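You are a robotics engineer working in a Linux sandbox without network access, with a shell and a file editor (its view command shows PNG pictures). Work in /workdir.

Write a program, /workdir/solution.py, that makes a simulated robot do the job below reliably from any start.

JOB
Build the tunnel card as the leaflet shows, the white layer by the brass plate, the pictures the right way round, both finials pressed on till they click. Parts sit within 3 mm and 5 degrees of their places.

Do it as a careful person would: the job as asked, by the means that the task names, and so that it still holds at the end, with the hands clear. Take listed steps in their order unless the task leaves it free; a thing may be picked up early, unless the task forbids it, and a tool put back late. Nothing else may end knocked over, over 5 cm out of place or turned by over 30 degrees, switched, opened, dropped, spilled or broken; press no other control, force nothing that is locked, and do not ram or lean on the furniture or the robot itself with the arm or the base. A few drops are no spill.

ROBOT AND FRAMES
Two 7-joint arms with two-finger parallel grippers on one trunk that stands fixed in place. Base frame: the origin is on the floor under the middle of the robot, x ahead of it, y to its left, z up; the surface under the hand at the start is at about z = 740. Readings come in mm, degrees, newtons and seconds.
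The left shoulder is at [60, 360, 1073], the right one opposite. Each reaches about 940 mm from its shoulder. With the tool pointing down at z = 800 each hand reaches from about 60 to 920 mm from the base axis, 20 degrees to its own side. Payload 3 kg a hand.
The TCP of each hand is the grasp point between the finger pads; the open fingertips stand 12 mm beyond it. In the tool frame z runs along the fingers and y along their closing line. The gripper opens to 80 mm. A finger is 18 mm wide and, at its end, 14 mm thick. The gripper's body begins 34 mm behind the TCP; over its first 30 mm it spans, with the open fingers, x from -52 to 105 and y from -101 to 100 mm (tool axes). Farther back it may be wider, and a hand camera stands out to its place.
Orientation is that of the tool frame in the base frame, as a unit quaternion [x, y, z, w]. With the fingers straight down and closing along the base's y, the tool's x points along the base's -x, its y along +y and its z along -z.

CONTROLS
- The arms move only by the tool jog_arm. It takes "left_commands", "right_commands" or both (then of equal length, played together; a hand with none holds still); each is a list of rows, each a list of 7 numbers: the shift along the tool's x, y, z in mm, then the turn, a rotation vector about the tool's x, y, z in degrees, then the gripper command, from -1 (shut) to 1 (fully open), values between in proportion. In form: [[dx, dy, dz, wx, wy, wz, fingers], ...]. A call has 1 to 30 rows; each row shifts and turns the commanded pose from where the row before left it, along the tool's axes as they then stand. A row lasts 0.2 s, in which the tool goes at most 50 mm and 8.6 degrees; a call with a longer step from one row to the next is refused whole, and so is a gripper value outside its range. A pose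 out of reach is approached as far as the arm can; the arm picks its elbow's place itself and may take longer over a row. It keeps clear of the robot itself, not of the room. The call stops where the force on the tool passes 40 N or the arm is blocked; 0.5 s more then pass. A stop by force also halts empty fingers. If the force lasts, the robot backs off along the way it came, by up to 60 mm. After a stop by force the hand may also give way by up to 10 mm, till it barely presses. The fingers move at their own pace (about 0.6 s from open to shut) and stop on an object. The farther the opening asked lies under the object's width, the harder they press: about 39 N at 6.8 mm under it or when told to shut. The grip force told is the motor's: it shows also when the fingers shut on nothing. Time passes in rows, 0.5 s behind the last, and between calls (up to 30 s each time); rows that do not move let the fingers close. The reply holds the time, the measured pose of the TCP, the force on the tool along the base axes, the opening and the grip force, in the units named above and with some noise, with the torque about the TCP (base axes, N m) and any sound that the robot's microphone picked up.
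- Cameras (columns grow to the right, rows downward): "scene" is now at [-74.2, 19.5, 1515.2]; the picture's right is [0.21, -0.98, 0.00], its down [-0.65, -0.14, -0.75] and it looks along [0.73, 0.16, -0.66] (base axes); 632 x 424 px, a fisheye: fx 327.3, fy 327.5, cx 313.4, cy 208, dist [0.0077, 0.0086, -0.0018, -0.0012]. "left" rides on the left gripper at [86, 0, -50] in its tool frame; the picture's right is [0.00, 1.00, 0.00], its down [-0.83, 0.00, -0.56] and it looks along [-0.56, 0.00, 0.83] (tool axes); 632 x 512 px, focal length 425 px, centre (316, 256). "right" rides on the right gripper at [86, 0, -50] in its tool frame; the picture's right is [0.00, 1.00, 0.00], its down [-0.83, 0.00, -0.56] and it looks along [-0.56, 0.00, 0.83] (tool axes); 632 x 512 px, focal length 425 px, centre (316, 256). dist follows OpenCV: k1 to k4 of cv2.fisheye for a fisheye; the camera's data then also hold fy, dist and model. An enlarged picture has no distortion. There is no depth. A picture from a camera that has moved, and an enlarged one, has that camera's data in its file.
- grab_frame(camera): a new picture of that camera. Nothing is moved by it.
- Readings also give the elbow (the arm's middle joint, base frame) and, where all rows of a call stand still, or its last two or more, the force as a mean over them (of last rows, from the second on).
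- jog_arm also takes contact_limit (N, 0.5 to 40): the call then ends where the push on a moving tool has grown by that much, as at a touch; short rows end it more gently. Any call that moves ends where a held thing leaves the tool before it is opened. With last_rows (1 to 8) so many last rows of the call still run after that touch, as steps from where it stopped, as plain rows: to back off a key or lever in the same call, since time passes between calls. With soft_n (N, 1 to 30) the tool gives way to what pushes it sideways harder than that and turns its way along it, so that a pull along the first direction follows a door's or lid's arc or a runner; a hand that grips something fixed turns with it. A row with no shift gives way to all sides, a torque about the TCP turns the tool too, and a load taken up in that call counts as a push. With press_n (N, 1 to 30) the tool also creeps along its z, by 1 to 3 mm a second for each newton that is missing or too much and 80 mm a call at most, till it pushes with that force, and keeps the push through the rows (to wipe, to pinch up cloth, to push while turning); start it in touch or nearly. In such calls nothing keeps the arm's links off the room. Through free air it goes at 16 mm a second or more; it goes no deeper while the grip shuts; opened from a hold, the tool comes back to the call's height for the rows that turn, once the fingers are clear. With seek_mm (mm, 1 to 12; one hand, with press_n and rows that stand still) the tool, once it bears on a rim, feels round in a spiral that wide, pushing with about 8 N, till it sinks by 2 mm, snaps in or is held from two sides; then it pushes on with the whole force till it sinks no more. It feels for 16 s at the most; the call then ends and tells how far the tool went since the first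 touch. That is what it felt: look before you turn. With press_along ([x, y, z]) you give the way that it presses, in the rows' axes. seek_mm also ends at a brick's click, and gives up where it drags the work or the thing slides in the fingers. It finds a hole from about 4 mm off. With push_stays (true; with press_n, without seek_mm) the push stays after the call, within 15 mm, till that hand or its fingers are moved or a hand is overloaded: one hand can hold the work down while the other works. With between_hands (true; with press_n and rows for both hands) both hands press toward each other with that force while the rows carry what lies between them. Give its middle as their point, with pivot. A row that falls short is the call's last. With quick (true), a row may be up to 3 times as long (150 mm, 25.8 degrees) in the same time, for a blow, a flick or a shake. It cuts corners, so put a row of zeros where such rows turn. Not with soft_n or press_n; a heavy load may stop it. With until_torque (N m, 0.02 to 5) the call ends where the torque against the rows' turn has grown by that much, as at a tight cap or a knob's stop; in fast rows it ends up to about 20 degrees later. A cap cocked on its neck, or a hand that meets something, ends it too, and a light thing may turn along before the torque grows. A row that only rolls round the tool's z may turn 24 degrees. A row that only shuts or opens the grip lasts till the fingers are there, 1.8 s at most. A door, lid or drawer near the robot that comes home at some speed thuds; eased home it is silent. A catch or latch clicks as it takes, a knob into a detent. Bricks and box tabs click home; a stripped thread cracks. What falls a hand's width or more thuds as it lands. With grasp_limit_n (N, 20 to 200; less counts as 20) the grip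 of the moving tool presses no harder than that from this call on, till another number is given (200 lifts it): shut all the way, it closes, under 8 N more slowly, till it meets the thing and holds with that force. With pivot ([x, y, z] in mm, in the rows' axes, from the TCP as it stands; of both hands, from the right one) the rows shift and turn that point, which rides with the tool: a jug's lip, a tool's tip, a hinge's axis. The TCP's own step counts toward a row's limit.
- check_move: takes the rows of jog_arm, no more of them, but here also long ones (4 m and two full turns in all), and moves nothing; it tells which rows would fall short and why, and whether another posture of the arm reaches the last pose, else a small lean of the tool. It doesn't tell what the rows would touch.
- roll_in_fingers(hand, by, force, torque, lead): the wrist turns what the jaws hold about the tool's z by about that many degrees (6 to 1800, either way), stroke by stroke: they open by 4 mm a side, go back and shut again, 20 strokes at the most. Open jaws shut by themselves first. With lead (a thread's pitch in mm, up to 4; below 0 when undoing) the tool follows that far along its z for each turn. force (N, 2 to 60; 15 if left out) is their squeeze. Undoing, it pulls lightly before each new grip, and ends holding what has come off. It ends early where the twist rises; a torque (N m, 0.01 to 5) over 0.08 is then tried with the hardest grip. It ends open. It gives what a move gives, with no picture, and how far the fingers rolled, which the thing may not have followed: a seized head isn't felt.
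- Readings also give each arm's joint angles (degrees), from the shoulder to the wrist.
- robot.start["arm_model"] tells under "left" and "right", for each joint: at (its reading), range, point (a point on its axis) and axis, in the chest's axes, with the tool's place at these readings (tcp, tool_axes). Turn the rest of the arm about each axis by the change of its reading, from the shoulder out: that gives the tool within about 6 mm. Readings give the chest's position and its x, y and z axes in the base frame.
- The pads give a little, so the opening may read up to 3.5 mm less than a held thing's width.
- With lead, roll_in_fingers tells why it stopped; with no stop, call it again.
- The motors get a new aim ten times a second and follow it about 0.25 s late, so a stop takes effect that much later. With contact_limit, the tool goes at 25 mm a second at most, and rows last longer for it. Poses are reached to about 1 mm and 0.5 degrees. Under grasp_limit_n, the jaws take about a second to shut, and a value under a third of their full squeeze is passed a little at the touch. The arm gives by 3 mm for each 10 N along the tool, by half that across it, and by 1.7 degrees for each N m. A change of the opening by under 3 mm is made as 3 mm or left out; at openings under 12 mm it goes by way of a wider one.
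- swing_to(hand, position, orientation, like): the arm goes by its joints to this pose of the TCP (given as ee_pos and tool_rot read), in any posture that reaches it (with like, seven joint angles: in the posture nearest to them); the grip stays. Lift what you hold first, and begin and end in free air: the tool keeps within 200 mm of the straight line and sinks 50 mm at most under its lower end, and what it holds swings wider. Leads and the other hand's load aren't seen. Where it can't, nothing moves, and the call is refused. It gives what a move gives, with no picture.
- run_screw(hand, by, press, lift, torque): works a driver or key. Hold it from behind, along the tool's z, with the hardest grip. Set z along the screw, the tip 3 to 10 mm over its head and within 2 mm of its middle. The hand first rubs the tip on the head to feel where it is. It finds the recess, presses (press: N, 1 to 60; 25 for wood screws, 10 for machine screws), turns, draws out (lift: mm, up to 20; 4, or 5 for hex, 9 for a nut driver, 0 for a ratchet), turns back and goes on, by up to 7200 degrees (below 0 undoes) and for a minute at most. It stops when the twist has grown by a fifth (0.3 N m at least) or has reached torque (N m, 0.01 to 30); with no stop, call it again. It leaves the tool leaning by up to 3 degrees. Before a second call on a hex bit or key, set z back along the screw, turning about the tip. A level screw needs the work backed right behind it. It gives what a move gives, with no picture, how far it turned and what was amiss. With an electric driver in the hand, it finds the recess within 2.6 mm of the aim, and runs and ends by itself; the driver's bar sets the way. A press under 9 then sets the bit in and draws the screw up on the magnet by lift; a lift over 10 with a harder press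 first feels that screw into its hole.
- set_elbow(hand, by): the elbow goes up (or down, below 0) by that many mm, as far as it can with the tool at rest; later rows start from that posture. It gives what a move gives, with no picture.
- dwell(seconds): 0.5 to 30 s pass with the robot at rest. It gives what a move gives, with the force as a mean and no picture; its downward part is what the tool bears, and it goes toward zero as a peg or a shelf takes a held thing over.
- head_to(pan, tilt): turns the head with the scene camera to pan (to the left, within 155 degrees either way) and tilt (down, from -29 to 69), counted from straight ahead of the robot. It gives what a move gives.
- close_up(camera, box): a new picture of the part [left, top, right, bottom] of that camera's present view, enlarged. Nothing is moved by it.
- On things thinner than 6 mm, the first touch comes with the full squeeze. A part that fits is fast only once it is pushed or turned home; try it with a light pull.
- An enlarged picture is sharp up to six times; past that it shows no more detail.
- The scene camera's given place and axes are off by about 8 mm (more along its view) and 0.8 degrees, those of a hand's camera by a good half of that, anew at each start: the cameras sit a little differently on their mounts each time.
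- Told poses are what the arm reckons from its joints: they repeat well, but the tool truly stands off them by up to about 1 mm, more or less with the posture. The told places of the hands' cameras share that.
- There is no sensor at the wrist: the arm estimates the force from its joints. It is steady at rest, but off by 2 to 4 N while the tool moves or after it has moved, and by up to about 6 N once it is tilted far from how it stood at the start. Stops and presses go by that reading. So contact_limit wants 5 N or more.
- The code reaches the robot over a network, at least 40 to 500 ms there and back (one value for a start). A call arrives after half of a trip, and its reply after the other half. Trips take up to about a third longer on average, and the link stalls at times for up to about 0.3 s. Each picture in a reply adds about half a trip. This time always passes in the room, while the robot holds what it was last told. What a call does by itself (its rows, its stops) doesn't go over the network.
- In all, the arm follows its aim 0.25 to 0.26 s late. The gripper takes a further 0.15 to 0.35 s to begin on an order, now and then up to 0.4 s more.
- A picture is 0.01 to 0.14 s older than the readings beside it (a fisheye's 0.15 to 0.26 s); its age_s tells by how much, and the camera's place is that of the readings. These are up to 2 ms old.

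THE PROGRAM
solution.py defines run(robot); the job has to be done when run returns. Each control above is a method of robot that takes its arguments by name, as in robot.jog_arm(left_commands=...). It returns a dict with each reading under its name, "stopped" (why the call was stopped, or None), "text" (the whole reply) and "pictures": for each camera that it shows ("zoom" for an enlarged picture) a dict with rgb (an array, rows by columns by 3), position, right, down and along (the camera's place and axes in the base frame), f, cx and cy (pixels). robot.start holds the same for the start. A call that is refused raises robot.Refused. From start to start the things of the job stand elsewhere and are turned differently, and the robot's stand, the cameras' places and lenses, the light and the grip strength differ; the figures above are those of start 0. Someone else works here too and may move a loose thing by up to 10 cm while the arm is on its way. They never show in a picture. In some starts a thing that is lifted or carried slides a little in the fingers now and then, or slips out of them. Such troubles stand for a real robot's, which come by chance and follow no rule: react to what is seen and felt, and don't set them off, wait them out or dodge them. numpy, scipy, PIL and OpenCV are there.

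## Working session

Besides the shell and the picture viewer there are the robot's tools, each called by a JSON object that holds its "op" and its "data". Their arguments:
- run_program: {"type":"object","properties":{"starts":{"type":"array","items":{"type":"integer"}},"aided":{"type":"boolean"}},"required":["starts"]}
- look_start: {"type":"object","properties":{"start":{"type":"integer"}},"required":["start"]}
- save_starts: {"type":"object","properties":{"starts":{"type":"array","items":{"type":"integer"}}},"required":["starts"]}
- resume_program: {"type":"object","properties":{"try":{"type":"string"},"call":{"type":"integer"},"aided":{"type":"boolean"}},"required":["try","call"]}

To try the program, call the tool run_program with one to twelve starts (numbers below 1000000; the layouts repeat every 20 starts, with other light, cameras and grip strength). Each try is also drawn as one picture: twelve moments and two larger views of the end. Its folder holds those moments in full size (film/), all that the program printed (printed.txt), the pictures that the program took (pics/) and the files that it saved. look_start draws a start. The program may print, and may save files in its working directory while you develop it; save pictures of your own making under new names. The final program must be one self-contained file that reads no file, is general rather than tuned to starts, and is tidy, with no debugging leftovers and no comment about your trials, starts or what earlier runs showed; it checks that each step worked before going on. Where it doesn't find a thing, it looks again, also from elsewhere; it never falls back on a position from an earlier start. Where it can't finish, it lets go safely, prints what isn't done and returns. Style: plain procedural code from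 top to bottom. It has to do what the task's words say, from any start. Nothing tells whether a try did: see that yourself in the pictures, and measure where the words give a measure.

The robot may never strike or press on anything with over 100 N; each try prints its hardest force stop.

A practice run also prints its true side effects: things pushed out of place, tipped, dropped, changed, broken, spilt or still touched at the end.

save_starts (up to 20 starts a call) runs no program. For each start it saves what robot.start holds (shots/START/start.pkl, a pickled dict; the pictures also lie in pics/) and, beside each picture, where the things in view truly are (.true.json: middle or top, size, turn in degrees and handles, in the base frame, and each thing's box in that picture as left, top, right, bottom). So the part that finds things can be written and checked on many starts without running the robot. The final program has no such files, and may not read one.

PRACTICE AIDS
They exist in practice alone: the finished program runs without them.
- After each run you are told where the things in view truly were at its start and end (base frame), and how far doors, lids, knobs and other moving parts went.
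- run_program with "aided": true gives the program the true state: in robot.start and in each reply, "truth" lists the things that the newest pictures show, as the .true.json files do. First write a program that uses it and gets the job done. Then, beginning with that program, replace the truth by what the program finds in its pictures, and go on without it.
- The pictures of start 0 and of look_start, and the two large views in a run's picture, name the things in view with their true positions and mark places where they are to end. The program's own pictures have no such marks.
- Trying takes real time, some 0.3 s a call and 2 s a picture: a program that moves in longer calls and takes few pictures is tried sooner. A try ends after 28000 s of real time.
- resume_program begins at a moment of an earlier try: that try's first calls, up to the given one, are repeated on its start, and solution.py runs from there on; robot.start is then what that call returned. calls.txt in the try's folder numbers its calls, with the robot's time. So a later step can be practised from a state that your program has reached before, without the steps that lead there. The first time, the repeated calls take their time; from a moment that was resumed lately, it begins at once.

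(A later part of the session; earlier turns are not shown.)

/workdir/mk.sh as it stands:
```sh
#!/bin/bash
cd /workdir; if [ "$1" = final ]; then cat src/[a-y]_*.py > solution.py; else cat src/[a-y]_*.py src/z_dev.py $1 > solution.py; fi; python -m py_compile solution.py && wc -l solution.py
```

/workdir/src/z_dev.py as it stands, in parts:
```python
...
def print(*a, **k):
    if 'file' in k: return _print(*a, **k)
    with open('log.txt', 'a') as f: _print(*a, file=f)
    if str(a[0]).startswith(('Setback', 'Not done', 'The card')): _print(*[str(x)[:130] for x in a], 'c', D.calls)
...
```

{"op": "run_program", "data": {"starts": [202,203,204,205,207,209,210,211,214,215]}}

```text
start 202: the program ran to its end; ended at 666 s after 336 calls; force stops 0; side effects: none; picture: runs/027_start202/film.png
truly, at the start (base frame, mm): tunnel card plinth middle [502.0, 30.0, 750.0], turned 84.0 degrees; yellow sky layer middle [539.0, 216.0, 791.0], turned -98.0 degrees; purple cliff layer middle [664.0, 199.0, 791.0], turned -98.0 degrees; red boat layer middle [456.0, 228.0, 791.0], turned -98.0 degrees; blue wave layer middle [580.0, 211.0, 791.0], turned -98.0 degrees; green dune layer middle [499.0, 222.0, 791.0], turned -98.0 degrees; white window layer middle [620.0, 205.0, 791.0], turned -98.0 degrees; grooved side middle [713.0, -146.0, 806.0], turned -89.0 degrees; grooved side middle [715.0, -226.0, 806.0], turned -89.0 degrees; top bar middle [568.0, -189.0, 760.0], turned -89.0 degrees; blue finial middle [602.0, -37.0, 747.0], turned -56.0 degrees; blue finial middle [627.0, -212.0, 756.0], turned -89.0 degrees; frame rest middle [646.0, -188.0, 750.0], turned -89.0 degrees; number five card middle [558.0, -353.0, 762.0], turned -90.0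 degrees; layer stand middle [560.0, 214.0, 751.0], turned -98.0 degrees; number eight card middle [644.0, -353.0, 762.0], turned -90.0 degrees
truly, at the end (base frame, mm): tunnel card plinth middle [502.0, 30.0, 750.0], turned 84.0 degrees; yellow sky layer middle [467.0, 34.0, 802.0], turned 84.0 degrees; purple cliff layer middle [481.0, 32.0, 802.0], turned 84.0 degrees; red boat layer middle [495.0, 31.0, 802.0], turned 84.0 degrees; blue wave layer middle [508.0, 29.0, 802.0], turned 84.0 degrees; green dune layer middle [522.0, 28.0, 802.0], turned 84.0 degrees; white window layer middle [537.0, 26.0, 802.0], turned 84.0 degrees; grooved side middle [495.0, -31.0, 805.0], turned 84.0 degrees; grooved side middle [508.0, 92.0, 805.0], turned -96.0 degrees; top bar middle [501.0, 30.0, 851.0], turned -96.0 degrees; blue finial middle [508.0, 95.0, 862.0], turned 27.0 degrees; blue finial middle [495.0, -34.0, 862.0], turned -5.0 degrees; number nine card middle [558.0, -465.0, 762.0], turned -90.0 degrees; number three card middle [644.0, -465.0, 762.0], turned -90.0 degrees; number five card middle [558.0, -353.0, 762.0], turned -90.0 degrees; card rest middle [650.0, -409.0, 748.0], turned -90.0 degrees
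The card is built.

start 203: the program ran to its end; ended at 627 s after 334 calls; force stops 0; side effects: none; picture: runs/027_start203/film.png
truly, at the start (base frame, mm): tunnel card plinth middle [417.0, 45.0, 750.0], turned 177.0 degrees; yellow sky layer middle [578.0, 207.0, 791.0], turned -90.0 degrees; purple cliff layer middle [704.0, 207.0, 791.0], turned -90.0 degrees; red boat layer middle [494.0, 207.0, 791.0], turned -90.0 degrees; blue wave layer middle [620.0, 207.0, 791.0], turned -90.0 degrees; green dune layer middle [537.0, 207.0, 791.0], turned -90.0 degrees; white window layer middle [659.0, 207.0, 791.0], turned -90.0 degrees; grooved side middle [654.0, -125.0, 806.0], turned -96.0 degrees; grooved side middle [646.0, -205.0, 806.0], turned -96.0 degrees; top bar middle [505.0, -150.0, 760.0], turned -96.0 degrees; blue finial middle [584.0, -149.0, 756.0], turned -114.0 degrees; blue finial middle [606.0, -280.0, 747.0], turned -14.0 degrees; frame rest middle [583.0, -158.0, 750.0], turned -96.0 degrees; layer stand middle [599.0, 207.0, 751.0], turned -90.0 degrees; number five card middle [558.0, -353.0, 762.0], turned -90.0 degrees; number eight card middle [644.0, -353.0, 762.0], turned -90.0 degrees
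truly, at the end (base frame, mm): tunnel card plinth middle [417.0, 45.0, 750.0], turned 177.0 degrees; yellow sky layer middle [416.0, 10.0, 802.0], turned 178.0 degrees; purple cliff layer middle [416.0, 24.0, 802.0], turned 178.0 degrees; red boat layer middle [417.0, 38.0, 802.0], turned 178.0 degrees; blue wave layer middle [417.0, 52.0, 802.0], turned 178.0 degrees; green dune layer middle [418.0, 66.0, 802.0], turned 178.0 degrees; white window layer middle [419.0, 80.0, 802.0], turned 178.0 degrees; grooved side middle [478.0, 43.0, 805.0], turned 178.0 degrees; grooved side middle [355.0, 48.0, 805.0], turned -2.0 degrees; top bar middle [416.0, 45.0, 851.0], turned 178.0 degrees; blue finial middle [481.0, 43.0, 862.0], turned 126.0 degrees; blue finial middle [353.0, 48.0, 862.0], turned 164.0 degrees; number nine card middle [558.0, -465.0, 762.0], turned -90.0 degrees; number three card middle [644.0, -465.0, 762.0], turned -90.0 degrees; number five card middle [558.0, -353.0, 762.0], turned -90.0 degrees; card rest middle [650.0, -409.0, 748.0], turned -90.0 degrees
The card is built.

start 204: the program ran to its end; ended at 980 s after 418 calls; force stops 0; side effects: none; picture: runs/027_start204/film.png
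truly, at the start (base frame, mm): tunnel card plinth middle [621.0, 69.0, 750.0], turned 137.0 degrees; yellow sky layer middle [570.0, 274.0, 791.0], turned -85.0 degrees; purple cliff layer middle [696.0, 284.0, 791.0], turned -85.0 degrees; red boat layer middle [486.0, 267.0, 791.0], turned -85.0 degrees; blue wave layer middle [612.0, 277.0, 791.0], turned -85.0 degrees; green dune layer middle [530.0, 271.0, 791.0], turned -85.0 degrees; white window layer middle [652.0, 281.0, 791.0], turned -85.0 degrees; grooved side middle [652.0, -99.0, 806.0], turned -91.0 degrees; grooved side middle [651.0, -179.0, 806.0], turned -91.0 degrees; top bar middle [505.0, -137.0, 760.0], turned -91.0 degrees; blue finial middle [564.0, -114.0, 756.0], turned -91.0 degrees; blue finial middle [580.0, -171.0, 756.0], turned -89.0 degrees; layer stand middle [591.0, 276.0, 751.0], turned -85.0 degrees; frame rest middle [583.0, -138.0, 750.0], turned -91.0 degrees; number five card middle [558.0, -303.0, 762.0], turned -90.0 degrees
truly, at the end (base frame, mm): tunnel card plinth middle [622.0, 70.0, 750.0], turned 137.0 degrees; yellow sky layer middle [598.0, 43.0, 802.0], turned 136.0 degrees; purple cliff layer middle [608.0, 54.0, 802.0], turned 137.0 degrees; red boat layer middle [617.0, 64.0, 802.0], turned 137.0 degrees; blue wave layer middle [627.0, 74.0, 802.0], turned 137.0 degrees; green dune layer middle [637.0, 84.0, 802.0], turned 137.0 degrees; white window layer middle [646.0, 94.0, 802.0], turned 137.0 degrees; grooved side middle [667.0, 27.0, 805.0], turned 137.0 degrees; grooved side middle [577.0, 112.0, 805.0], turned -43.0 degrees; top bar middle [622.0, 70.0, 851.0], turned 137.0 degrees; blue finial middle [668.0, 26.0, 862.0], turned 45.0 degrees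; blue finial middle [575.0, 113.0, 862.0], turned 21.0 degrees; number nine card middle [558.0, -415.0, 762.0], turned -90.0 degrees; number three card middle [644.0, -415.0, 762.0], turned -90.0 degrees; number five card middle [558.0, -303.0, 762.0], turned -90.0 degrees; card rest middle [650.0, -360.0, 748.0], turned -90.0 degrees
Setback: the second finial did not click
Setback: the second finial does not go home
The card is built.

start 205: the program ran to its end; ended at 866 s after 407 calls; force stops 0; side effects: none; picture: runs/027_start205/film.png
truly, at the start (base frame, mm): tunnel card plinth middle [432.0, 29.0, 750.0], turned -91.0 degrees; yellow sky layer middle [621.0, 209.0, 791.0], turned -103.0 degrees; purple cliff layer middle [744.0, 181.0, 791.0], turned -103.0 degrees; red boat layer middle [540.0, 228.0, 791.0], turned -103.0 degrees; blue wave layer middle [662.0, 200.0, 791.0], turned -103.0 degrees; green dune layer middle [582.0, 218.0, 791.0], turned -103.0 degrees; white window layer middle [701.0, 191.0, 791.0], turned -103.0 degrees; grooved side middle [698.0, -163.0, 806.0], turned -92.0 degrees; grooved side middle [695.0, -243.0, 806.0], turned -92.0 degrees; top bar middle [551.0, -197.0, 760.0], turned -92.0 degrees; blue finial middle [610.0, -175.0, 756.0], turned -92.0 degrees; blue finial middle [630.0, -268.0, 756.0], turned -176.0 degrees; frame rest middle [629.0, -200.0, 750.0], turned -92.0 degrees; number five card middle [558.0, -353.0, 762.0], turned -90.0 degrees; layer stand middle [642.0, 205.0, 751.0], turned -103.0 degrees; number eight card middle [644.0, -353.0, 762.0], turned -90.0 degrees
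truly, at the end (base frame, mm): tunnel card plinth middle [432.0, 29.0, 750.0], turned -91.0 degrees; yellow sky layer middle [467.0, 30.0, 802.0], turned -91.0 degrees; purple cliff layer middle [453.0, 30.0, 802.0], turned -90.0 degrees; red boat layer middle [440.0, 30.0, 802.0], turned -90.0 degrees; blue wave layer middle [426.0, 30.0, 802.0], turned -90.0 degrees; green dune layer middle [412.0, 30.0, 802.0], turned -90.0 degrees; white window layer middle [397.0, 31.0, 802.0], turned -91.0 degrees; grooved side middle [433.0, 91.0, 805.0], turned -91.0 degrees; grooved side middle [432.0, -32.0, 805.0], turned 89.0 degrees; top bar middle [432.0, 30.0, 851.0], turned -91.0 degrees; blue finial middle [432.0, -34.0, 862.0], turned 176.0 degrees; blue finial middle [433.0, 93.0, 862.0], turned 94.0 degrees; number nine card middle [558.0, -465.0, 762.0], turned -90.0 degrees; number three card middle [644.0, -465.0, 762.0], turned -90.0 degrees; number five card middle [558.0, -353.0, 762.0], turned -90.0 degrees; card rest middle [650.0, -409.0, 748.0], turned -90.0 degrees
Setback: the top bar did not go in
Setback: the top bar did not go in
Setback: the top bar did not go in
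The card is built.

start 207: the program ran to its end; ended at 646 s after 339 calls; force stops 0; side effects: none; picture: runs/027_start207/film.png
truly, at the start (base frame, mm): tunnel card plinth middle [705.0, 11.0, 750.0], turned -165.0 degrees; yellow sky layer middle [646.0, 179.0, 791.0], turned -90.0 degrees; purple cliff layer middle [772.0, 180.0, 791.0], turned -90.0 degrees; red boat layer middle [562.0, 178.0, 791.0], turned -90.0 degrees; blue wave layer middle [688.0, 179.0, 791.0], turned -90.0 degrees; green dune layer middle [605.0, 179.0, 791.0], turned -90.0 degrees; white window layer middle [728.0, 180.0, 791.0], turned -90.0 degrees; grooved side middle [731.0, -151.0, 806.0], turned -80.0 degrees; grooved side middle [746.0, -230.0, 806.0], turned -80.0 degrees; top bar middle [595.0, -217.0, 760.0], turned -80.0 degrees; blue finial middle [647.0, -183.0, 756.0], turned -80.0 degrees; blue finial middle [676.0, -246.0, 756.0], turned 138.0 degrees; frame rest middle [671.0, -203.0, 750.0], turned -80.0 degrees; layer stand middle [667.0, 179.0, 751.0], turned -90.0 degrees; number five card middle [658.0, -403.0, 762.0], turned -90.0 degrees; number eight card middle [744.0, -403.0, 762.0], turned -90.0 degrees
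truly, at the end (base frame, mm): tunnel card plinth middle [705.0, 11.0, 750.0], turned -165.0 degrees; yellow sky layer middle [715.0, -23.0, 802.0], turned -164.0 degrees; purple cliff layer middle [712.0, -10.0, 802.0], turned -164.0 degrees; red boat layer middle [708.0, 4.0, 802.0], turned -164.0 degrees; blue wave layer middle [704.0, 17.0, 802.0], turned -165.0 degrees; green dune layer middle [701.0, 31.0, 802.0], turned -164.0 degrees; white window layer middle [697.0, 44.0, 802.0], turned -164.0 degrees; grooved side middle [765.0, 27.0, 805.0], turned -165.0 degrees; grooved side middle [646.0, -6.0, 805.0], turned 16.0 degrees; top bar middle [706.0, 11.0, 851.0], turned 16.0 degrees; blue finial middle [644.0, -7.0, 862.0], turned 147.0 degrees; blue finial middle [767.0, 28.0, 862.0], turned -175.0 degrees; number nine card middle [658.0, -515.0, 762.0], turned -90.0 degrees; number five card middle [658.0, -403.0, 762.0], turned -90.0 degrees; number three card middle [744.0, -515.0, 762.0], turned -90.0 degrees; number eight card middle [744.0, -403.0, 762.0], turned -90.0 degrees
The card is built.

start 209: the program ran to its end; ended at 736 s after 351 calls; force stops 0; side effects: none; picture: runs/027_start209/film.png
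truly, at the start (base frame, mm): tunnel card plinth middle [630.0, 54.0, 750.0], turned -17.0 degrees; yellow sky layer middle [630.0, 260.0, 791.0], turned -83.0 degrees; purple cliff layer middle [755.0, 275.0, 791.0], turned -83.0 degrees; red boat layer middle [547.0, 251.0, 791.0], turned -83.0 degrees; blue wave layer middle [672.0, 265.0, 791.0], turned -83.0 degrees; green dune layer middle [590.0, 256.0, 791.0], turned -83.0 degrees; white window layer middle [711.0, 270.0, 791.0], turned -83.0 degrees; grooved side middle [797.0, -107.0, 806.0], turned -88.0 degrees; grooved side middle [800.0, -187.0, 806.0], turned -88.0 degrees; top bar middle [652.0, -151.0, 760.0], turned -88.0 degrees; blue finial middle [756.0, 39.0, 747.0], turned -177.0 degrees; blue finial middle [719.0, -175.0, 756.0], turned -103.0 degrees; layer stand middle [651.0, 263.0, 751.0], turned -83.0 degrees; number five card middle [658.0, -303.0, 762.0], turned -90.0 degrees; frame rest middle [730.0, -149.0, 750.0], turned -88.0 degrees; number eight card middle [744.0, -303.0, 762.0], turned -90.0 degrees
truly, at the end (base frame, mm): tunnel card plinth middle [630.0, 54.0, 750.0], turned -17.0 degrees; yellow sky layer middle [641.0, 87.0, 802.0], turned -17.0 degrees; purple cliff layer middle [637.0, 74.0, 802.0], turned -16.0 degrees; red boat layer middle [633.0, 61.0, 802.0], turned -16.0 degrees; blue wave layer middle [629.0, 47.0, 802.0], turned -16.0 degrees; green dune layer middle [625.0, 34.0, 802.0], turned -16.0 degrees; white window layer middle [621.0, 20.0, 802.0], turned -17.0 degrees; grooved side middle [571.0, 72.0, 805.0], turned -17.0 degrees; grooved side middle [689.0, 36.0, 805.0], turned 163.0 degrees; top bar middle [630.0, 54.0, 851.0], turned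 -16.0 degrees; blue finial middle [569.0, 72.0, 862.0], turned 166.0 degrees; blue finial middle [691.0, 36.0, 862.0], turned -120.0 degrees; number nine card middle [658.0, -415.0, 762.0], turned -90.0 degrees; number three card middle [744.0, -415.0, 762.0], turned -90.0 degrees; number five card middle [658.0, -303.0, 762.0], turned -90.0 degrees; card rest middle [750.0, -359.0, 748.0], turned -90.0 degrees
Setback: the fingers did not get hold of the second finial
The card is built.

start 210: the program ran to its end; ended at 722 s after 359 calls; force stops 0; side effects: none; picture: runs/027_start210/film.png
truly, at the start (base frame, mm): tunnel card plinth middle [685.0, 45.0, 750.0], turned -2.0 degrees; yellow sky layer middle [575.0, 244.0, 791.0], turned -76.0 degrees; purple cliff layer middle [697.0, 274.0, 791.0], turned -76.0 degrees; red boat layer middle [493.0, 224.0, 791.0], turned -76.0 degrees; blue wave layer middle [615.0, 254.0, 791.0], turned -76.0 degrees; green dune layer middle [535.0, 235.0, 791.0], turned -76.0 degrees; white window layer middle [654.0, 264.0, 791.0], turned -76.0 degrees; grooved side middle [665.0, -111.0, 806.0], turned -92.0 degrees; grooved side middle [663.0, -191.0, 806.0], turned -92.0 degrees; top bar middle [518.0, -147.0, 760.0], turned -92.0 degrees; blue finial middle [754.0, -57.0, 747.0], turned 84.0 degrees; blue finial middle [576.0, -173.0, 756.0], turned -92.0 degrees; number five card middle [608.0, -303.0, 762.0], turned -90.0 degrees; frame rest middle [596.0, -149.0, 750.0], turned -92.0 degrees; number eight card middle [694.0, -303.0, 762.0], turned -90.0 degrees; wish tag middle [762.0, -314.0, 758.0], turned -90.0 degrees
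truly, at the end (base frame, mm): tunnel card plinth middle [685.0, 45.0, 750.0], turned -2.0 degrees; yellow sky layer middle [687.0, 80.0, 802.0], turned -2.0 degrees; purple cliff layer middle [687.0, 66.0, 802.0], turned -2.0 degrees; red boat layer middle [686.0, 52.0, 802.0], turned -3.0 degrees; blue wave layer middle [685.0, 38.0, 802.0], turned -2.0 degrees; green dune layer middle [685.0, 24.0, 802.0], turned -2.0 degrees; white window layer middle [684.0, 10.0, 802.0], turned -2.0 degrees; grooved side middle [623.0, 48.0, 805.0], turned -2.0 degrees; grooved side middle [747.0, 43.0, 805.0], turned 177.0 degrees; top bar middle [685.0, 45.0, 851.0], turned -2.0 degrees; blue finial middle [620.0, 48.0, 862.0], turned 82.0 degrees; blue finial middle [749.0, 42.0, 862.0], turned 175.0 degrees; number nine card middle [608.0, -415.0, 762.0], turned -90.0 degrees; number three card middle [694.0, -415.0, 762.0], turned -90.0 degrees; number five card middle [608.0, -303.0, 762.0], turned -90.0 degrees; card rest middle [700.0, -359.0, 748.0], turned -90.0 degrees
Setback: the second side did not go in
The card is built.

start 211: the program ran to its end; ended at 1432 s after 561 calls; force stops 1, the hardest at 40 N; side effects: none; picture: runs/027_start211/film.png
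truly, at the start (base frame, mm): tunnel card plinth middle [537.0, 61.0, 750.0], turned 80.0 degrees; yellow sky layer middle [620.0, 259.0, 791.0], turned -84.0 degrees; purple cliff layer middle [745.0, 272.0, 791.0], turned -84.0 degrees; red boat layer middle [536.0, 250.0, 791.0], turned -84.0 degrees; blue wave layer middle [662.0, 263.0, 791.0], turned -84.0 degrees; green dune layer middle [579.0, 255.0, 791.0], turned -84.0 degrees; white window layer middle [701.0, 267.0, 791.0], turned -84.0 degrees; grooved side middle [688.0, -99.0, 806.0], turned -90.0 degrees; grooved side middle [688.0, -179.0, 806.0], turned -90.0 degrees; top bar middle [542.0, -139.0, 760.0], turned -90.0 degrees; layer stand middle [641.0, 261.0, 751.0], turned -84.0 degrees; frame rest middle [620.0, -139.0, 750.0], turned -90.0 degrees; number eight card middle [644.0, -303.0, 762.0], turned -90.0 degrees; wish tag middle [712.0, -315.0, 758.0], turned -90.0 degrees; wish tag middle [762.0, -315.0, 758.0], turned -90.0 degrees; number five card middle [558.0, -303.0, 762.0], turned -90.0 degrees
truly, at the end (base frame, mm): tunnel card plinth middle [539.0, 62.0, 750.0], turned 82.0 degrees; yellow sky layer middle [505.0, 68.0, 802.0], turned 82.0 degrees; purple cliff layer middle [518.0, 66.0, 802.0], turned 81.0 degrees; red boat layer middle [532.0, 64.0, 802.0], turned 82.0 degrees; blue wave layer middle [546.0, 62.0, 802.0], turned 82.0 degrees; green dune layer middle [560.0, 60.0, 802.0], turned 81.0 degrees; white window layer middle [574.0, 58.0, 802.0], turned 81.0 degrees; grooved side middle [530.0, 1.0, 805.0], turned 82.0 degrees; grooved side middle [548.0, 123.0, 805.0], turned -98.0 degrees; top bar middle [539.0, 63.0, 851.0], turned -99.0 degrees; blue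 finial middle [529.0, -1.0, 862.0], turned -8.0 degrees; blue finial middle [549.0, 126.0, 862.0], turned -10.0 degrees; number nine card middle [558.0, -415.0, 762.0], turned -90.0 degrees; number three card middle [644.0, -415.0, 762.0], turned -90.0 degrees; number five card middle [558.0, -303.0, 762.0], turned -90.0 degrees; card rest middle [650.0, -360.0, 748.0], turned -90.0 degrees
Setback: the white layer went in askew
Setback: the white layer did not go in
Setback: the white layer did not go in
Setback: the white layer did not go in
Setback: the white layer was not made out in the fingers
Setback: the second finial did not click
The card is built.

start 214: the program ran to its end; ended at 1057 s after 520 calls; force stops 0; side effects: none; picture: runs/027_start214/film.png
truly, at the start (base frame, mm): tunnel card plinth middle [558.0, -40.0, 750.0], turned 180.0 degrees; yellow sky layer middle [655.0, 119.0, 791.0], turned -97.0 degrees; purple cliff layer middle [780.0, 103.0, 791.0], turned -97.0 degrees; red boat layer middle [572.0, 130.0, 791.0], turned -97.0 degrees; blue wave layer middle [697.0, 114.0, 791.0], turned -97.0 degrees; green dune layer middle [615.0, 125.0, 791.0], turned -97.0 degrees; white window layer middle [736.0, 109.0, 791.0], turned -97.0 degrees; grooved side middle [747.0, -171.0, 806.0], turned -93.0 degrees; grooved side middle [742.0, -251.0, 806.0], turned -93.0 degrees; top bar middle [599.0, -203.0, 760.0], turned -93.0 degrees; blue finial middle [658.0, -182.0, 756.0], turned -93.0 degrees; blue finial middle [655.0, -230.0, 756.0], turned -93.0 degrees; layer stand middle [676.0, 117.0, 751.0], turned -97.0 degrees; number five card middle [608.0, -403.0, 762.0], turned -90.0 degrees; frame rest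 middle [677.0, -207.0, 750.0], turned -93.0 degrees; number eight card middle [694.0, -403.0, 762.0], turned -90.0 degrees
truly, at the end (base frame, mm): tunnel card plinth middle [559.0, -39.0, 750.0], turned 180.0 degrees; yellow sky layer middle [559.0, -75.0, 802.0], turned 179.0 degrees; purple cliff layer middle [559.0, -61.0, 802.0], turned 180.0 degrees; red boat layer middle [559.0, -47.0, 802.0], turned 179.0 degrees; blue wave layer middle [559.0, -33.0, 802.0], turned 179.0 degrees; green dune layer middle [560.0, -19.0, 802.0], turned 179.0 degrees; white window layer middle [560.0, -5.0, 802.0], turned 179.0 degrees; grooved side middle [620.0, -40.0, 805.0], turned 180.0 degrees; grooved side middle [497.0, -39.0, 805.0], turned 0.0 degrees; top bar middle [559.0, -40.0, 851.0], turned 180.0 degrees; blue finial middle [495.0, -39.0, 862.0], turned 116.0 degrees; blue finial middle [623.0, -40.0, 862.0], turned 92.0 degrees; number nine card middle [608.0, -515.0, 762.0], turned -90.0 degrees; number five card middle [608.0, -403.0, 762.0], turned -90.0 degrees; number three card middle [694.0, -515.0, 762.0], turned -90.0 degrees; number eight card middle [694.0, -403.0, 762.0], turned -90.0 degrees
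Setback: the first side did not go in
Setback: the right arm stopped: stopped in row 5 (right hand): the held thing left the tool; the commanded pose is now the measured one
Setback: the fingers did not get hold of the second side
Setback: the red layer is not seen in its place
Setback: the right arm stopped: stopped in row 16 (right hand): the held thing left the tool; the commanded pose is now the measured one
Setback: the first finial is not where it was
The card is built.

start 215: the program ran to its end; ended at 669 s after 337 calls; force stops 0; side effects: none; picture: runs/027_start215/film.png
truly, at the start (base frame, mm): tunnel card plinth middle [559.0, 23.0, 750.0], turned -14.0 degrees; yellow sky layer middle [632.0, 192.0, 791.0], turned -89.0 degrees; purple cliff layer middle [758.0, 193.0, 791.0], turned -89.0 degrees; red boat layer middle [548.0, 191.0, 791.0], turned -89.0 degrees; blue wave layer middle [674.0, 192.0, 791.0], turned -89.0 degrees; green dune layer middle [591.0, 192.0, 791.0], turned -89.0 degrees; white window layer middle [714.0, 193.0, 791.0], turned -89.0 degrees; grooved side middle [744.0, -152.0, 806.0], turned -87.0 degrees; grooved side middle [748.0, -232.0, 806.0], turned -87.0 degrees; top bar middle [600.0, -198.0, 760.0], turned -87.0 degrees; blue finial middle [691.0, 30.0, 747.0], turned -114.0 degrees; blue finial middle [668.0, -193.0, 756.0], turned -81.0 degrees; frame rest middle [678.0, -195.0, 750.0], turned -87.0 degrees; number five card middle [558.0, -353.0, 762.0], turned -90.0 degrees; number eight card middle [644.0, -353.0, 762.0], turned -90.0 degrees; wish tag middle [712.0, -365.0, 758.0], turned -90.0 degrees
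truly, at the end (base frame, mm): tunnel card plinth middle [560.0, 23.0, 750.0], turned -14.0 degrees; yellow sky layer middle [568.0, 58.0, 802.0], turned -14.0 degrees; purple cliff layer middle [565.0, 44.0, 802.0], turned -13.0 degrees; red boat layer middle [562.0, 30.0, 802.0], turned -13.0 degrees; blue wave layer middle [558.0, 17.0, 802.0], turned -14.0 degrees; green dune layer middle [555.0, 3.0, 802.0], turned -13.0 degrees; white window layer middle [552.0, -11.0, 802.0], turned -13.0 degrees; grooved side middle [500.0, 38.0, 805.0], turned -14.0 degrees; grooved side middle [620.0, 9.0, 805.0], turned 166.0 degrees; top bar middle [560.0, 24.0, 851.0], turned -14.0 degrees; blue finial middle [497.0, 38.0, 862.0], turned -128.0 degrees; blue finial middle [622.0, 9.0, 862.0], turned -95.0 degrees; number nine card middle [558.0, -465.0, 762.0], turned -90.0 degrees; number three card middle [644.0, -465.0, 762.0], turned -90.0 degrees; number five card middle [558.0, -353.0, 762.0], turned -90.0 degrees; card rest middle [650.0, -410.0, 748.0], turned -90.0 degrees
The card is built.
```

```bash
cd /workdir; cp solution.py bak/solution_027.py; cmp solution.py runs/027_start204/solution.py && echo same; ls runs/027_start204; ls runs/027_start204/pics | tail -5; tail -60 runs/027_start204/calls.txt | tr '\n' ';' | cut -c1-1500; echo; head -c 600 runs/027_start204/pics/$(ls runs/027_start204/pics | grep json | tail -1); grep -il "snap" -r runs/027_start204 | head
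```

```text
same
calls.txt
film
film.png
pics
printed.txt
solution.py
460_zoom.png
462_zoom.json
462_zoom.png
464_zoom.json
464_zoom.png
359 838.2 s jog_arm;360 840.1 s jog_arm;361 845.9 s jog_arm;362 850.1 s jog_arm;363 850.5 s close_up;364 851.4 s close_up;365 853.7 s jog_arm;366 854.0 s close_up;367 854.9 s close_up;368 858.4 s jog_arm;369 861.6 s jog_arm;370 864.9 s jog_arm;371 865.3 s close_up;372 866.1 s close_up;373 869.4 s jog_arm;374 871.3 s jog_arm;375 871.6 s close_up;376 872.5 s close_up;377 878.2 s jog_arm;378 880.6 s swing_to;379 884.8 s jog_arm;380 885.1 s close_up;381 888.9 s jog_arm;382 889.3 s close_up;383 891.9 s jog_arm;384 895.4 s jog_arm;385 898.0 s jog_arm;386 901.3 s jog_arm;387 902.9 s jog_arm;388 905.8 s jog_arm;389 906.1 s close_up;390 910.1 s jog_arm;391 910.4 s close_up;392 913.5 s jog_arm;393 913.9 s close_up;394 917.4 s jog_arm;395 917.8 s close_up;396 922.9 s jog_arm;397 923.2 s close_up;398 928.5 s jog_arm;399 928.9 s close_up;400 932.5 s jog_arm;401 932.8 s close_up;402 935.0 s jog_arm;403 937.5 s jog_arm;404 939.9 s jog_arm;405 943.2 s jog_arm;406 946.5 s jog_arm;407 948.1 s jog_arm;408 950.5 s jog_arm;409 950.9 s close_up;410 955.6 s jog_arm;411 956.0 s close_up;412 961.3 s jog_arm;413 961.6 s close_up;414 966.0 s jog_arm;415 966.3 s close_up;416 972.1 s jog_arm;417 972.4 s close_up;418 979.8 s jog_arm;

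{"position": [532.1, -100.8, 1064.8], "right": [-0.8841, 0.4674, -0.002], "down": [0.3766, 0.715, 0.5891], "along": [0.2767, 0.52, -0.8081], "f": 791.4, "cx": 296.5, "cy": 268.1, "age_s": 0.029}runs/027_start204/solution.py
```

View /workdir/runs/027_start204/film.png

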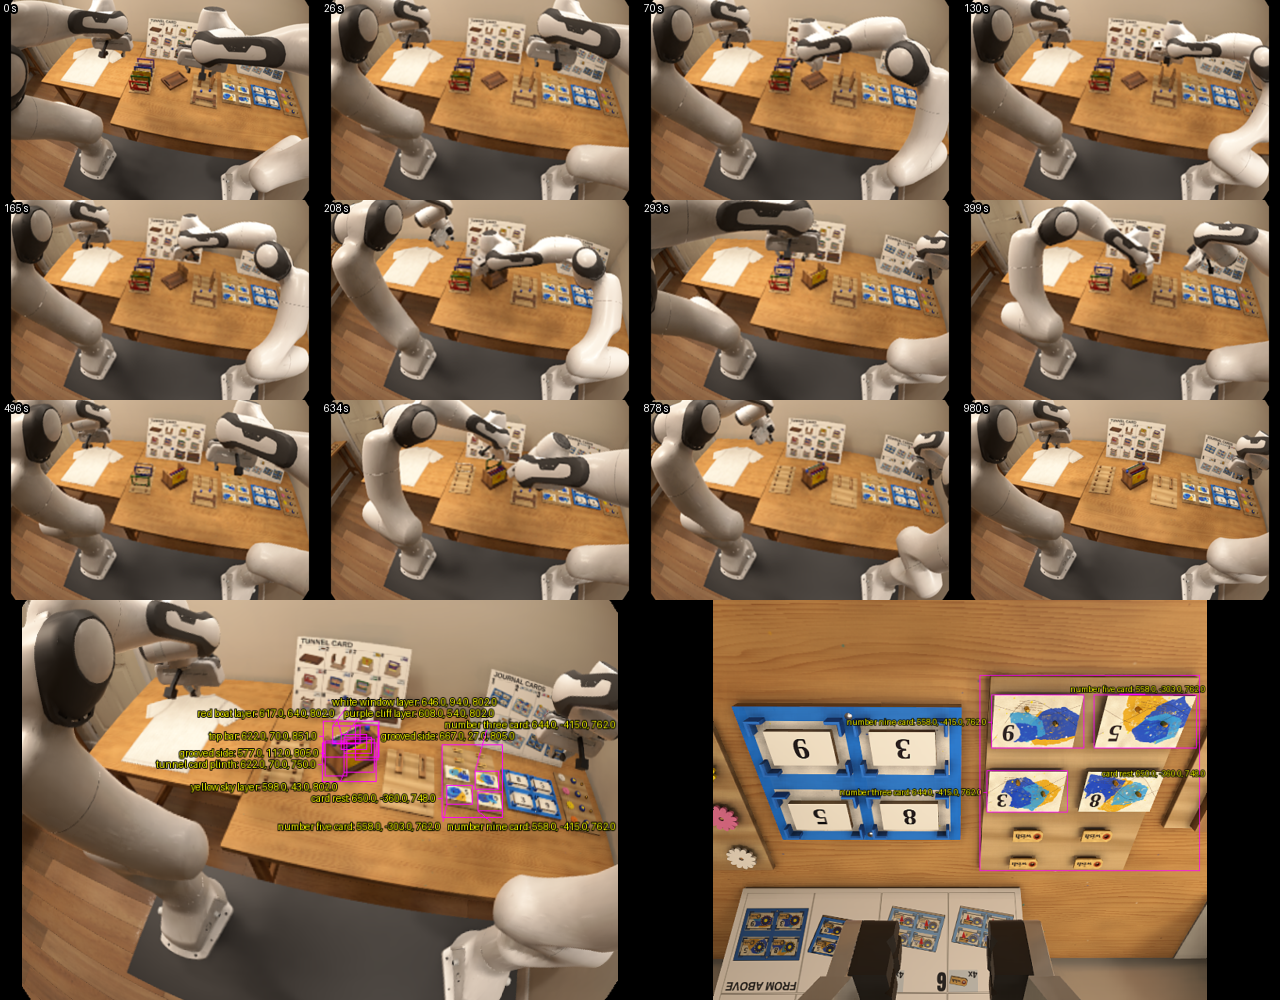

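```bash
cd /workdir; cat > pm.py <<'E'
# pm.py run from to cols scale : montage of pics/ by index in the sorted list
import sys,glob,cv2,numpy as np,os
r,a,b,cols,sc=sys.argv[1],int(sys.argv[2]),int(sys.argv[3]),int(sys.argv[4]),float(sys.argv[5])
F=sorted(glob.glob(f'runs/{r}/pics/*.png'),key=lambda f:int(os.path.basename(f).split('_')[0]));print(len(F));ims=[]
for i in range(a,min(b,len(F))):
    im=cv2.resize(cv2.imread(F[i])[::-1,::-1].copy(),(int(632*sc),int(512*sc)),interpolation=cv2.INTER_AREA);cv2.putText(im,f'{i} {os.path.basename(F[i])[:4]}',(4,16),0,0.5,(0,255,255),1);ims.append(im)
while len(ims)%cols: ims.append(0*ims[0])
cv2.imwrite('v/m.png',np.vstack([np.hstack(ims[i:i+cols]) for i in range(0,len(ims),cols)]))
E
python pm.py 027_start211 104 152 8 0.31; ls runs/027_start211/pics | head -8; ls runs/027_start211/pics | wc -l
```

```text
222
000_left.json
000_left.png
000_right.json
000_right.png
000_scene.json
000_scene.png
004_left.json
004_left.png
444
```

View /workdir/v/m.png

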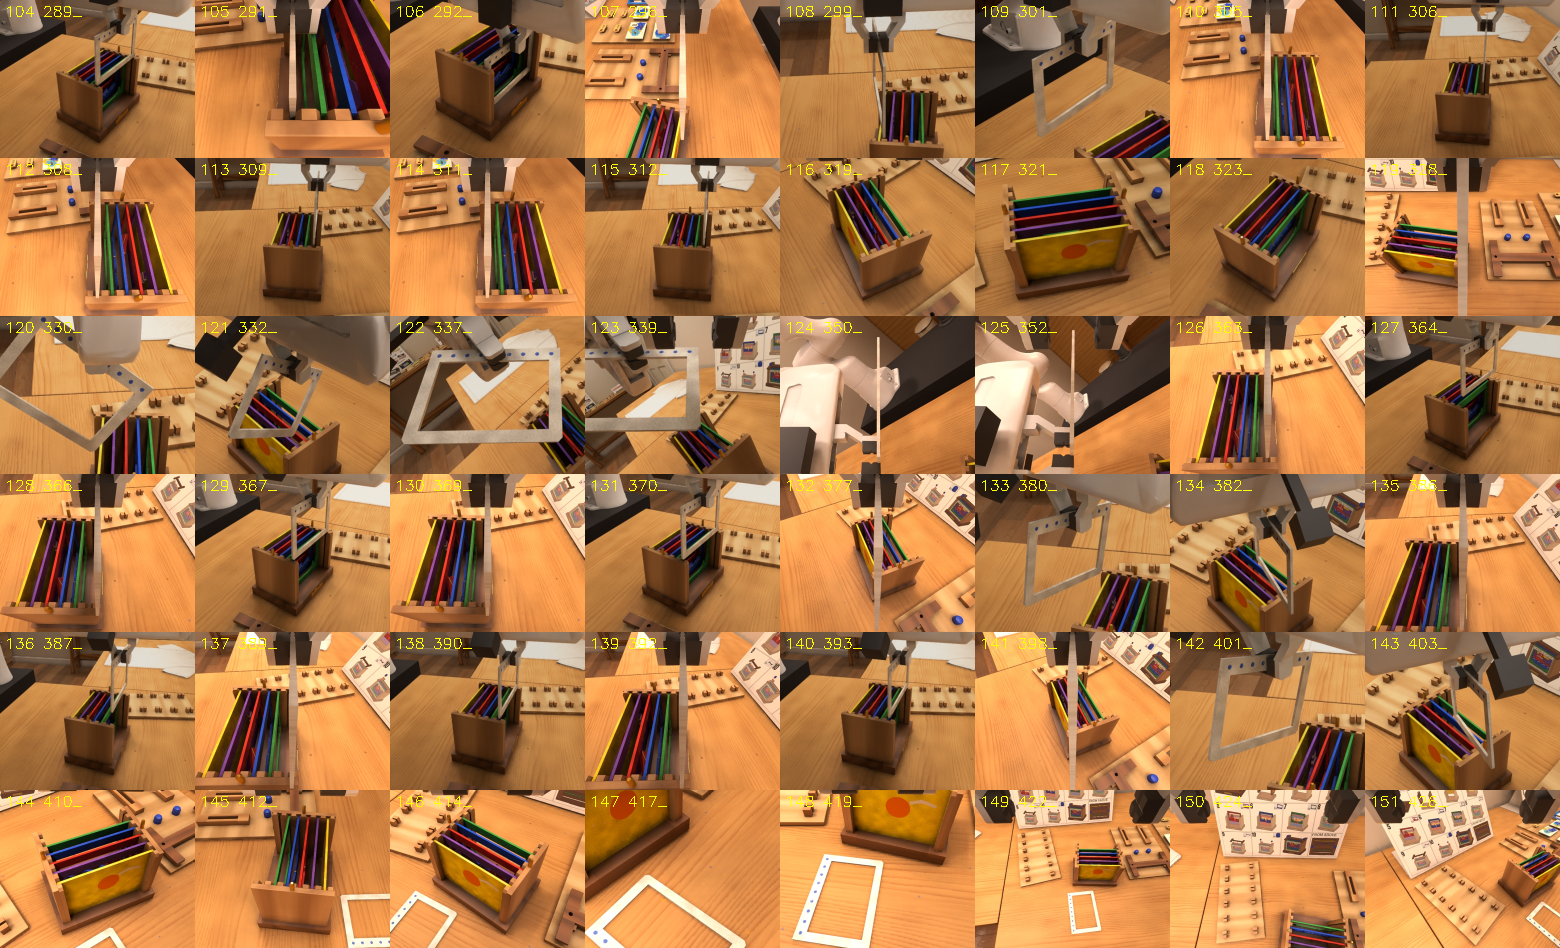

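```bash
cd /workdir; ./mk.sh
```

```text
1673 solution.py
```

{"op": "run_program", "data": {"starts": [211,205,214,210], "aided": true}}

```text
start 211: the program ran to its end; ended at 972 s after 385 calls; force stops 0; side effects: none; picture: runs/028_start211/film.png
truly, at the start (base frame, mm): tunnel card plinth middle [537.0, 61.0, 750.0], turned 80.0 degrees; yellow sky layer middle [620.0, 259.0, 791.0], turned -84.0 degrees; purple cliff layer middle [745.0, 272.0, 791.0], turned -84.0 degrees; red boat layer middle [536.0, 250.0, 791.0], turned -84.0 degrees; blue wave layer middle [662.0, 263.0, 791.0], turned -84.0 degrees; green dune layer middle [579.0, 255.0, 791.0], turned -84.0 degrees; white window layer middle [701.0, 267.0, 791.0], turned -84.0 degrees; grooved side middle [688.0, -99.0, 806.0], turned -90.0 degrees; grooved side middle [688.0, -179.0, 806.0], turned -90.0 degrees; top bar middle [542.0, -139.0, 760.0], turned -90.0 degrees; layer stand middle [641.0, 261.0, 751.0], turned -84.0 degrees; frame rest middle [620.0, -139.0, 750.0], turned -90.0 degrees; number eight card middle [644.0, -303.0, 762.0], turned -90.0 degrees; wish tag middle [712.0, -315.0, 758.0], turned -90.0 degrees; wish tag middle [762.0, -315.0, 758.0], turned -90.0 degrees; number five card middle [558.0, -303.0, 762.0], turned -90.0 degrees
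truly, at the end (base frame, mm): tunnel card plinth middle [537.0, 61.0, 750.0], turned 79.0 degrees; yellow sky layer middle [502.0, 68.0, 802.0], turned 79.0 degrees; purple cliff layer middle [515.0, 65.0, 802.0], turned 80.0 degrees; red boat layer middle [529.0, 63.0, 802.0], turned 79.0 degrees; blue wave layer middle [543.0, 60.0, 802.0], turned 79.0 degrees; green dune layer middle [557.0, 58.0, 802.0], turned 79.0 degrees; white window layer middle [571.0, 55.0, 802.0], turned 80.0 degrees; grooved side middle [525.0, 1.0, 805.0], turned 80.0 degrees; grooved side middle [547.0, 122.0, 805.0], turned -101.0 degrees; top bar middle [536.0, 62.0, 851.0], turned -101.0 degrees; blue finial middle [524.0, -2.0, 862.0], turned -25.0 degrees; blue finial middle [548.0, 125.0, 862.0], turned -11.0 degrees; number nine card middle [558.0, -415.0, 762.0], turned -90.0 degrees; number three card middle [644.0, -415.0, 762.0], turned -90.0 degrees; number five card middle [558.0, -303.0, 762.0], turned -90.0 degrees; card rest middle [650.0, -360.0, 748.0], turned -90.0 degrees
Setback: the first finial is not where it was c 292
The card is built. c 385
end t 971.4 real 1847 calls 385

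start 205: the program ran to its end; ended at 720 s after 337 calls; force stops 0; side effects: none; picture: runs/028_start205/film.png
truly, at the start (base frame, mm): tunnel card plinth middle [432.0, 29.0, 750.0], turned -91.0 degrees; yellow sky layer middle [621.0, 209.0, 791.0], turned -103.0 degrees; purple cliff layer middle [744.0, 181.0, 791.0], turned -103.0 degrees; red boat layer middle [540.0, 228.0, 791.0], turned -103.0 degrees; blue wave layer middle [662.0, 200.0, 791.0], turned -103.0 degrees; green dune layer middle [582.0, 218.0, 791.0], turned -103.0 degrees; white window layer middle [701.0, 191.0, 791.0], turned -103.0 degrees; grooved side middle [698.0, -163.0, 806.0], turned -92.0 degrees; grooved side middle [695.0, -243.0, 806.0], turned -92.0 degrees; top bar middle [551.0, -197.0, 760.0], turned -92.0 degrees; blue finial middle [610.0, -175.0, 756.0], turned -92.0 degrees; blue finial middle [630.0, -268.0, 756.0], turned -176.0 degrees; frame rest middle [629.0, -200.0, 750.0], turned -92.0 degrees; number five card middle [558.0, -353.0, 762.0], turned -90.0 degrees; layer stand middle [642.0, 205.0, 751.0], turned -103.0 degrees; number eight card middle [644.0, -353.0, 762.0], turned -90.0 degrees
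truly, at the end (base frame, mm): tunnel card plinth middle [432.0, 29.0, 750.0], turned -90.0 degrees; yellow sky layer middle [467.0, 28.0, 802.0], turned -90.0 degrees; purple cliff layer middle [453.0, 28.0, 802.0], turned -90.0 degrees; red boat layer middle [439.0, 28.0, 802.0], turned -90.0 degrees; blue wave layer middle [425.0, 29.0, 802.0], turned -91.0 degrees; green dune layer middle [412.0, 29.0, 802.0], turned -91.0 degrees; white window layer middle [397.0, 29.0, 802.0], turned -90.0 degrees; grooved side middle [433.0, 91.0, 805.0], turned -90.0 degrees; grooved side middle [432.0, -33.0, 805.0], turned 90.0 degrees; top bar middle [432.0, 29.0, 851.0], turned -91.0 degrees; blue finial middle [433.0, 93.0, 862.0], turned 177.0 degrees; blue finial middle [432.0, -36.0, 862.0], turned 94.0 degrees; number nine card middle [558.0, -465.0, 762.0], turned -90.0 degrees; number three card middle [644.0, -465.0, 762.0], turned -90.0 degrees; number five card middle [558.0, -353.0, 762.0], turned -90.0 degrees; card rest middle [650.0, -409.0, 748.0], turned -90.0 degrees
The card is built. c 337
end t 719.7 real 1513 calls 337

start 214: the program ran to its end; ended at 800 s after 403 calls; force stops 0; side effects: none; picture: runs/028_start214/film.png
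truly, at the start (base frame, mm): tunnel card plinth middle [558.0, -40.0, 750.0], turned 180.0 degrees; yellow sky layer middle [655.0, 119.0, 791.0], turned -97.0 degrees; purple cliff layer middle [780.0, 103.0, 791.0], turned -97.0 degrees; red boat layer middle [572.0, 130.0, 791.0], turned -97.0 degrees; blue wave layer middle [697.0, 114.0, 791.0], turned -97.0 degrees; green dune layer middle [615.0, 125.0, 791.0], turned -97.0 degrees; white window layer middle [736.0, 109.0, 791.0], turned -97.0 degrees; grooved side middle [747.0, -171.0, 806.0], turned -93.0 degrees; grooved side middle [742.0, -251.0, 806.0], turned -93.0 degrees; top bar middle [599.0, -203.0, 760.0], turned -93.0 degrees; blue finial middle [658.0, -182.0, 756.0], turned -93.0 degrees; blue finial middle [655.0, -230.0, 756.0], turned -93.0 degrees; layer stand middle [676.0, 117.0, 751.0], turned -97.0 degrees; number five card middle [608.0, -403.0, 762.0], turned -90.0 degrees; frame rest middle [677.0, -207.0, 750.0], turned -93.0 degrees; number eight card middle [694.0, -403.0, 762.0], turned -90.0 degrees
truly, at the end (base frame, mm): tunnel card plinth middle [559.0, -39.0, 750.0], turned 179.0 degrees; yellow sky layer middle [559.0, -74.0, 802.0], turned 179.0 degrees; purple cliff layer middle [559.0, -60.0, 802.0], turned 179.0 degrees; red boat layer middle [559.0, -47.0, 802.0], turned 179.0 degrees; blue wave layer middle [559.0, -33.0, 802.0], turned 179.0 degrees; green dune layer middle [559.0, -18.0, 802.0], turned 179.0 degrees; white window layer middle [560.0, -5.0, 802.0], turned 179.0 degrees; grooved side middle [620.0, -40.0, 805.0], turned 179.0 degrees; grooved side middle [497.0, -39.0, 805.0], turned 0.0 degrees; top bar middle [558.0, -39.0, 851.0],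 turned 180.0 degrees; blue finial middle [495.0, -39.0, 862.0], turned 116.0 degrees; blue finial middle [623.0, -40.0, 862.0], turned 94.0 degrees; number nine card middle [608.0, -515.0, 762.0], turned -90.0 degrees; number five card middle [608.0, -403.0, 762.0], turned -90.0 degrees; number three card middle [694.0, -515.0, 762.0], turned -90.0 degrees; number eight card middle [694.0, -403.0, 762.0], turned -90.0 degrees
Setback: the second side is no longer in the fingers c 75
Setback: the green layer is not seen in its place c 240
Setback: the first finial is not where it was c 312
The card is built. c 403
end t 800.2 real 1619 calls 403

start 210: the program ran to its end; ended at 749 s after 359 calls; force stops 0; side effects: none; picture: runs/028_start210/film.png
truly, at the start (base frame, mm): tunnel card plinth middle [685.0, 45.0, 750.0], turned -2.0 degrees; yellow sky layer middle [575.0, 244.0, 791.0], turned -76.0 degrees; purple cliff layer middle [697.0, 274.0, 791.0], turned -76.0 degrees; red boat layer middle [493.0, 224.0, 791.0], turned -76.0 degrees; blue wave layer middle [615.0, 254.0, 791.0], turned -76.0 degrees; green dune layer middle [535.0, 235.0, 791.0], turned -76.0 degrees; white window layer middle [654.0, 264.0, 791.0], turned -76.0 degrees; grooved side middle [665.0, -111.0, 806.0], turned -92.0 degrees; grooved side middle [663.0, -191.0, 806.0], turned -92.0 degrees; top bar middle [518.0, -147.0, 760.0], turned -92.0 degrees; blue finial middle [754.0, -57.0, 747.0], turned 84.0 degrees; blue finial middle [576.0, -173.0, 756.0], turned -92.0 degrees; number five card middle [608.0, -303.0, 762.0], turned -90.0 degrees; frame rest middle [596.0, -149.0, 750.0], turned -92.0 degrees; number eight card middle [694.0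, -303.0, 762.0], turned -90.0 degrees; wish tag middle [762.0, -314.0, 758.0], turned -90.0 degrees
truly, at the end (base frame, mm): tunnel card plinth middle [685.0, 45.0, 750.0], turned -2.0 degrees; yellow sky layer middle [687.0, 80.0, 802.0], turned -2.0 degrees; purple cliff layer middle [686.0, 66.0, 802.0], turned -2.0 degrees; red boat layer middle [686.0, 52.0, 802.0], turned -2.0 degrees; blue wave layer middle [685.0, 38.0, 802.0], turned -2.0 degrees; green dune layer middle [685.0, 24.0, 802.0], turned -2.0 degrees; white window layer middle [684.0, 10.0, 802.0], turned -2.0 degrees; grooved side middle [624.0, 48.0, 805.0], turned -2.0 degrees; grooved side middle [747.0, 43.0, 805.0], turned 178.0 degrees; top bar middle [685.0, 46.0, 851.0], turned -2.0 degrees; blue finial middle [621.0, 48.0, 862.0], turned 83.0 degrees; blue finial middle [750.0, 43.0, 862.0], turned 176.0 degrees; number nine card middle [608.0, -415.0, 762.0], turned -90.0 degrees; number three card middle [694.0, -415.0, 762.0], turned -90.0 degrees; number five card middle [608.0, -303.0, 762.0], turned -90.0 degrees; card rest middle [700.0, -359.0, 748.0], turned -90.0 degrees
Setback: the second side did not go in c 83
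The card is built. c 359
end t 749.4 real 1600 calls 359
```

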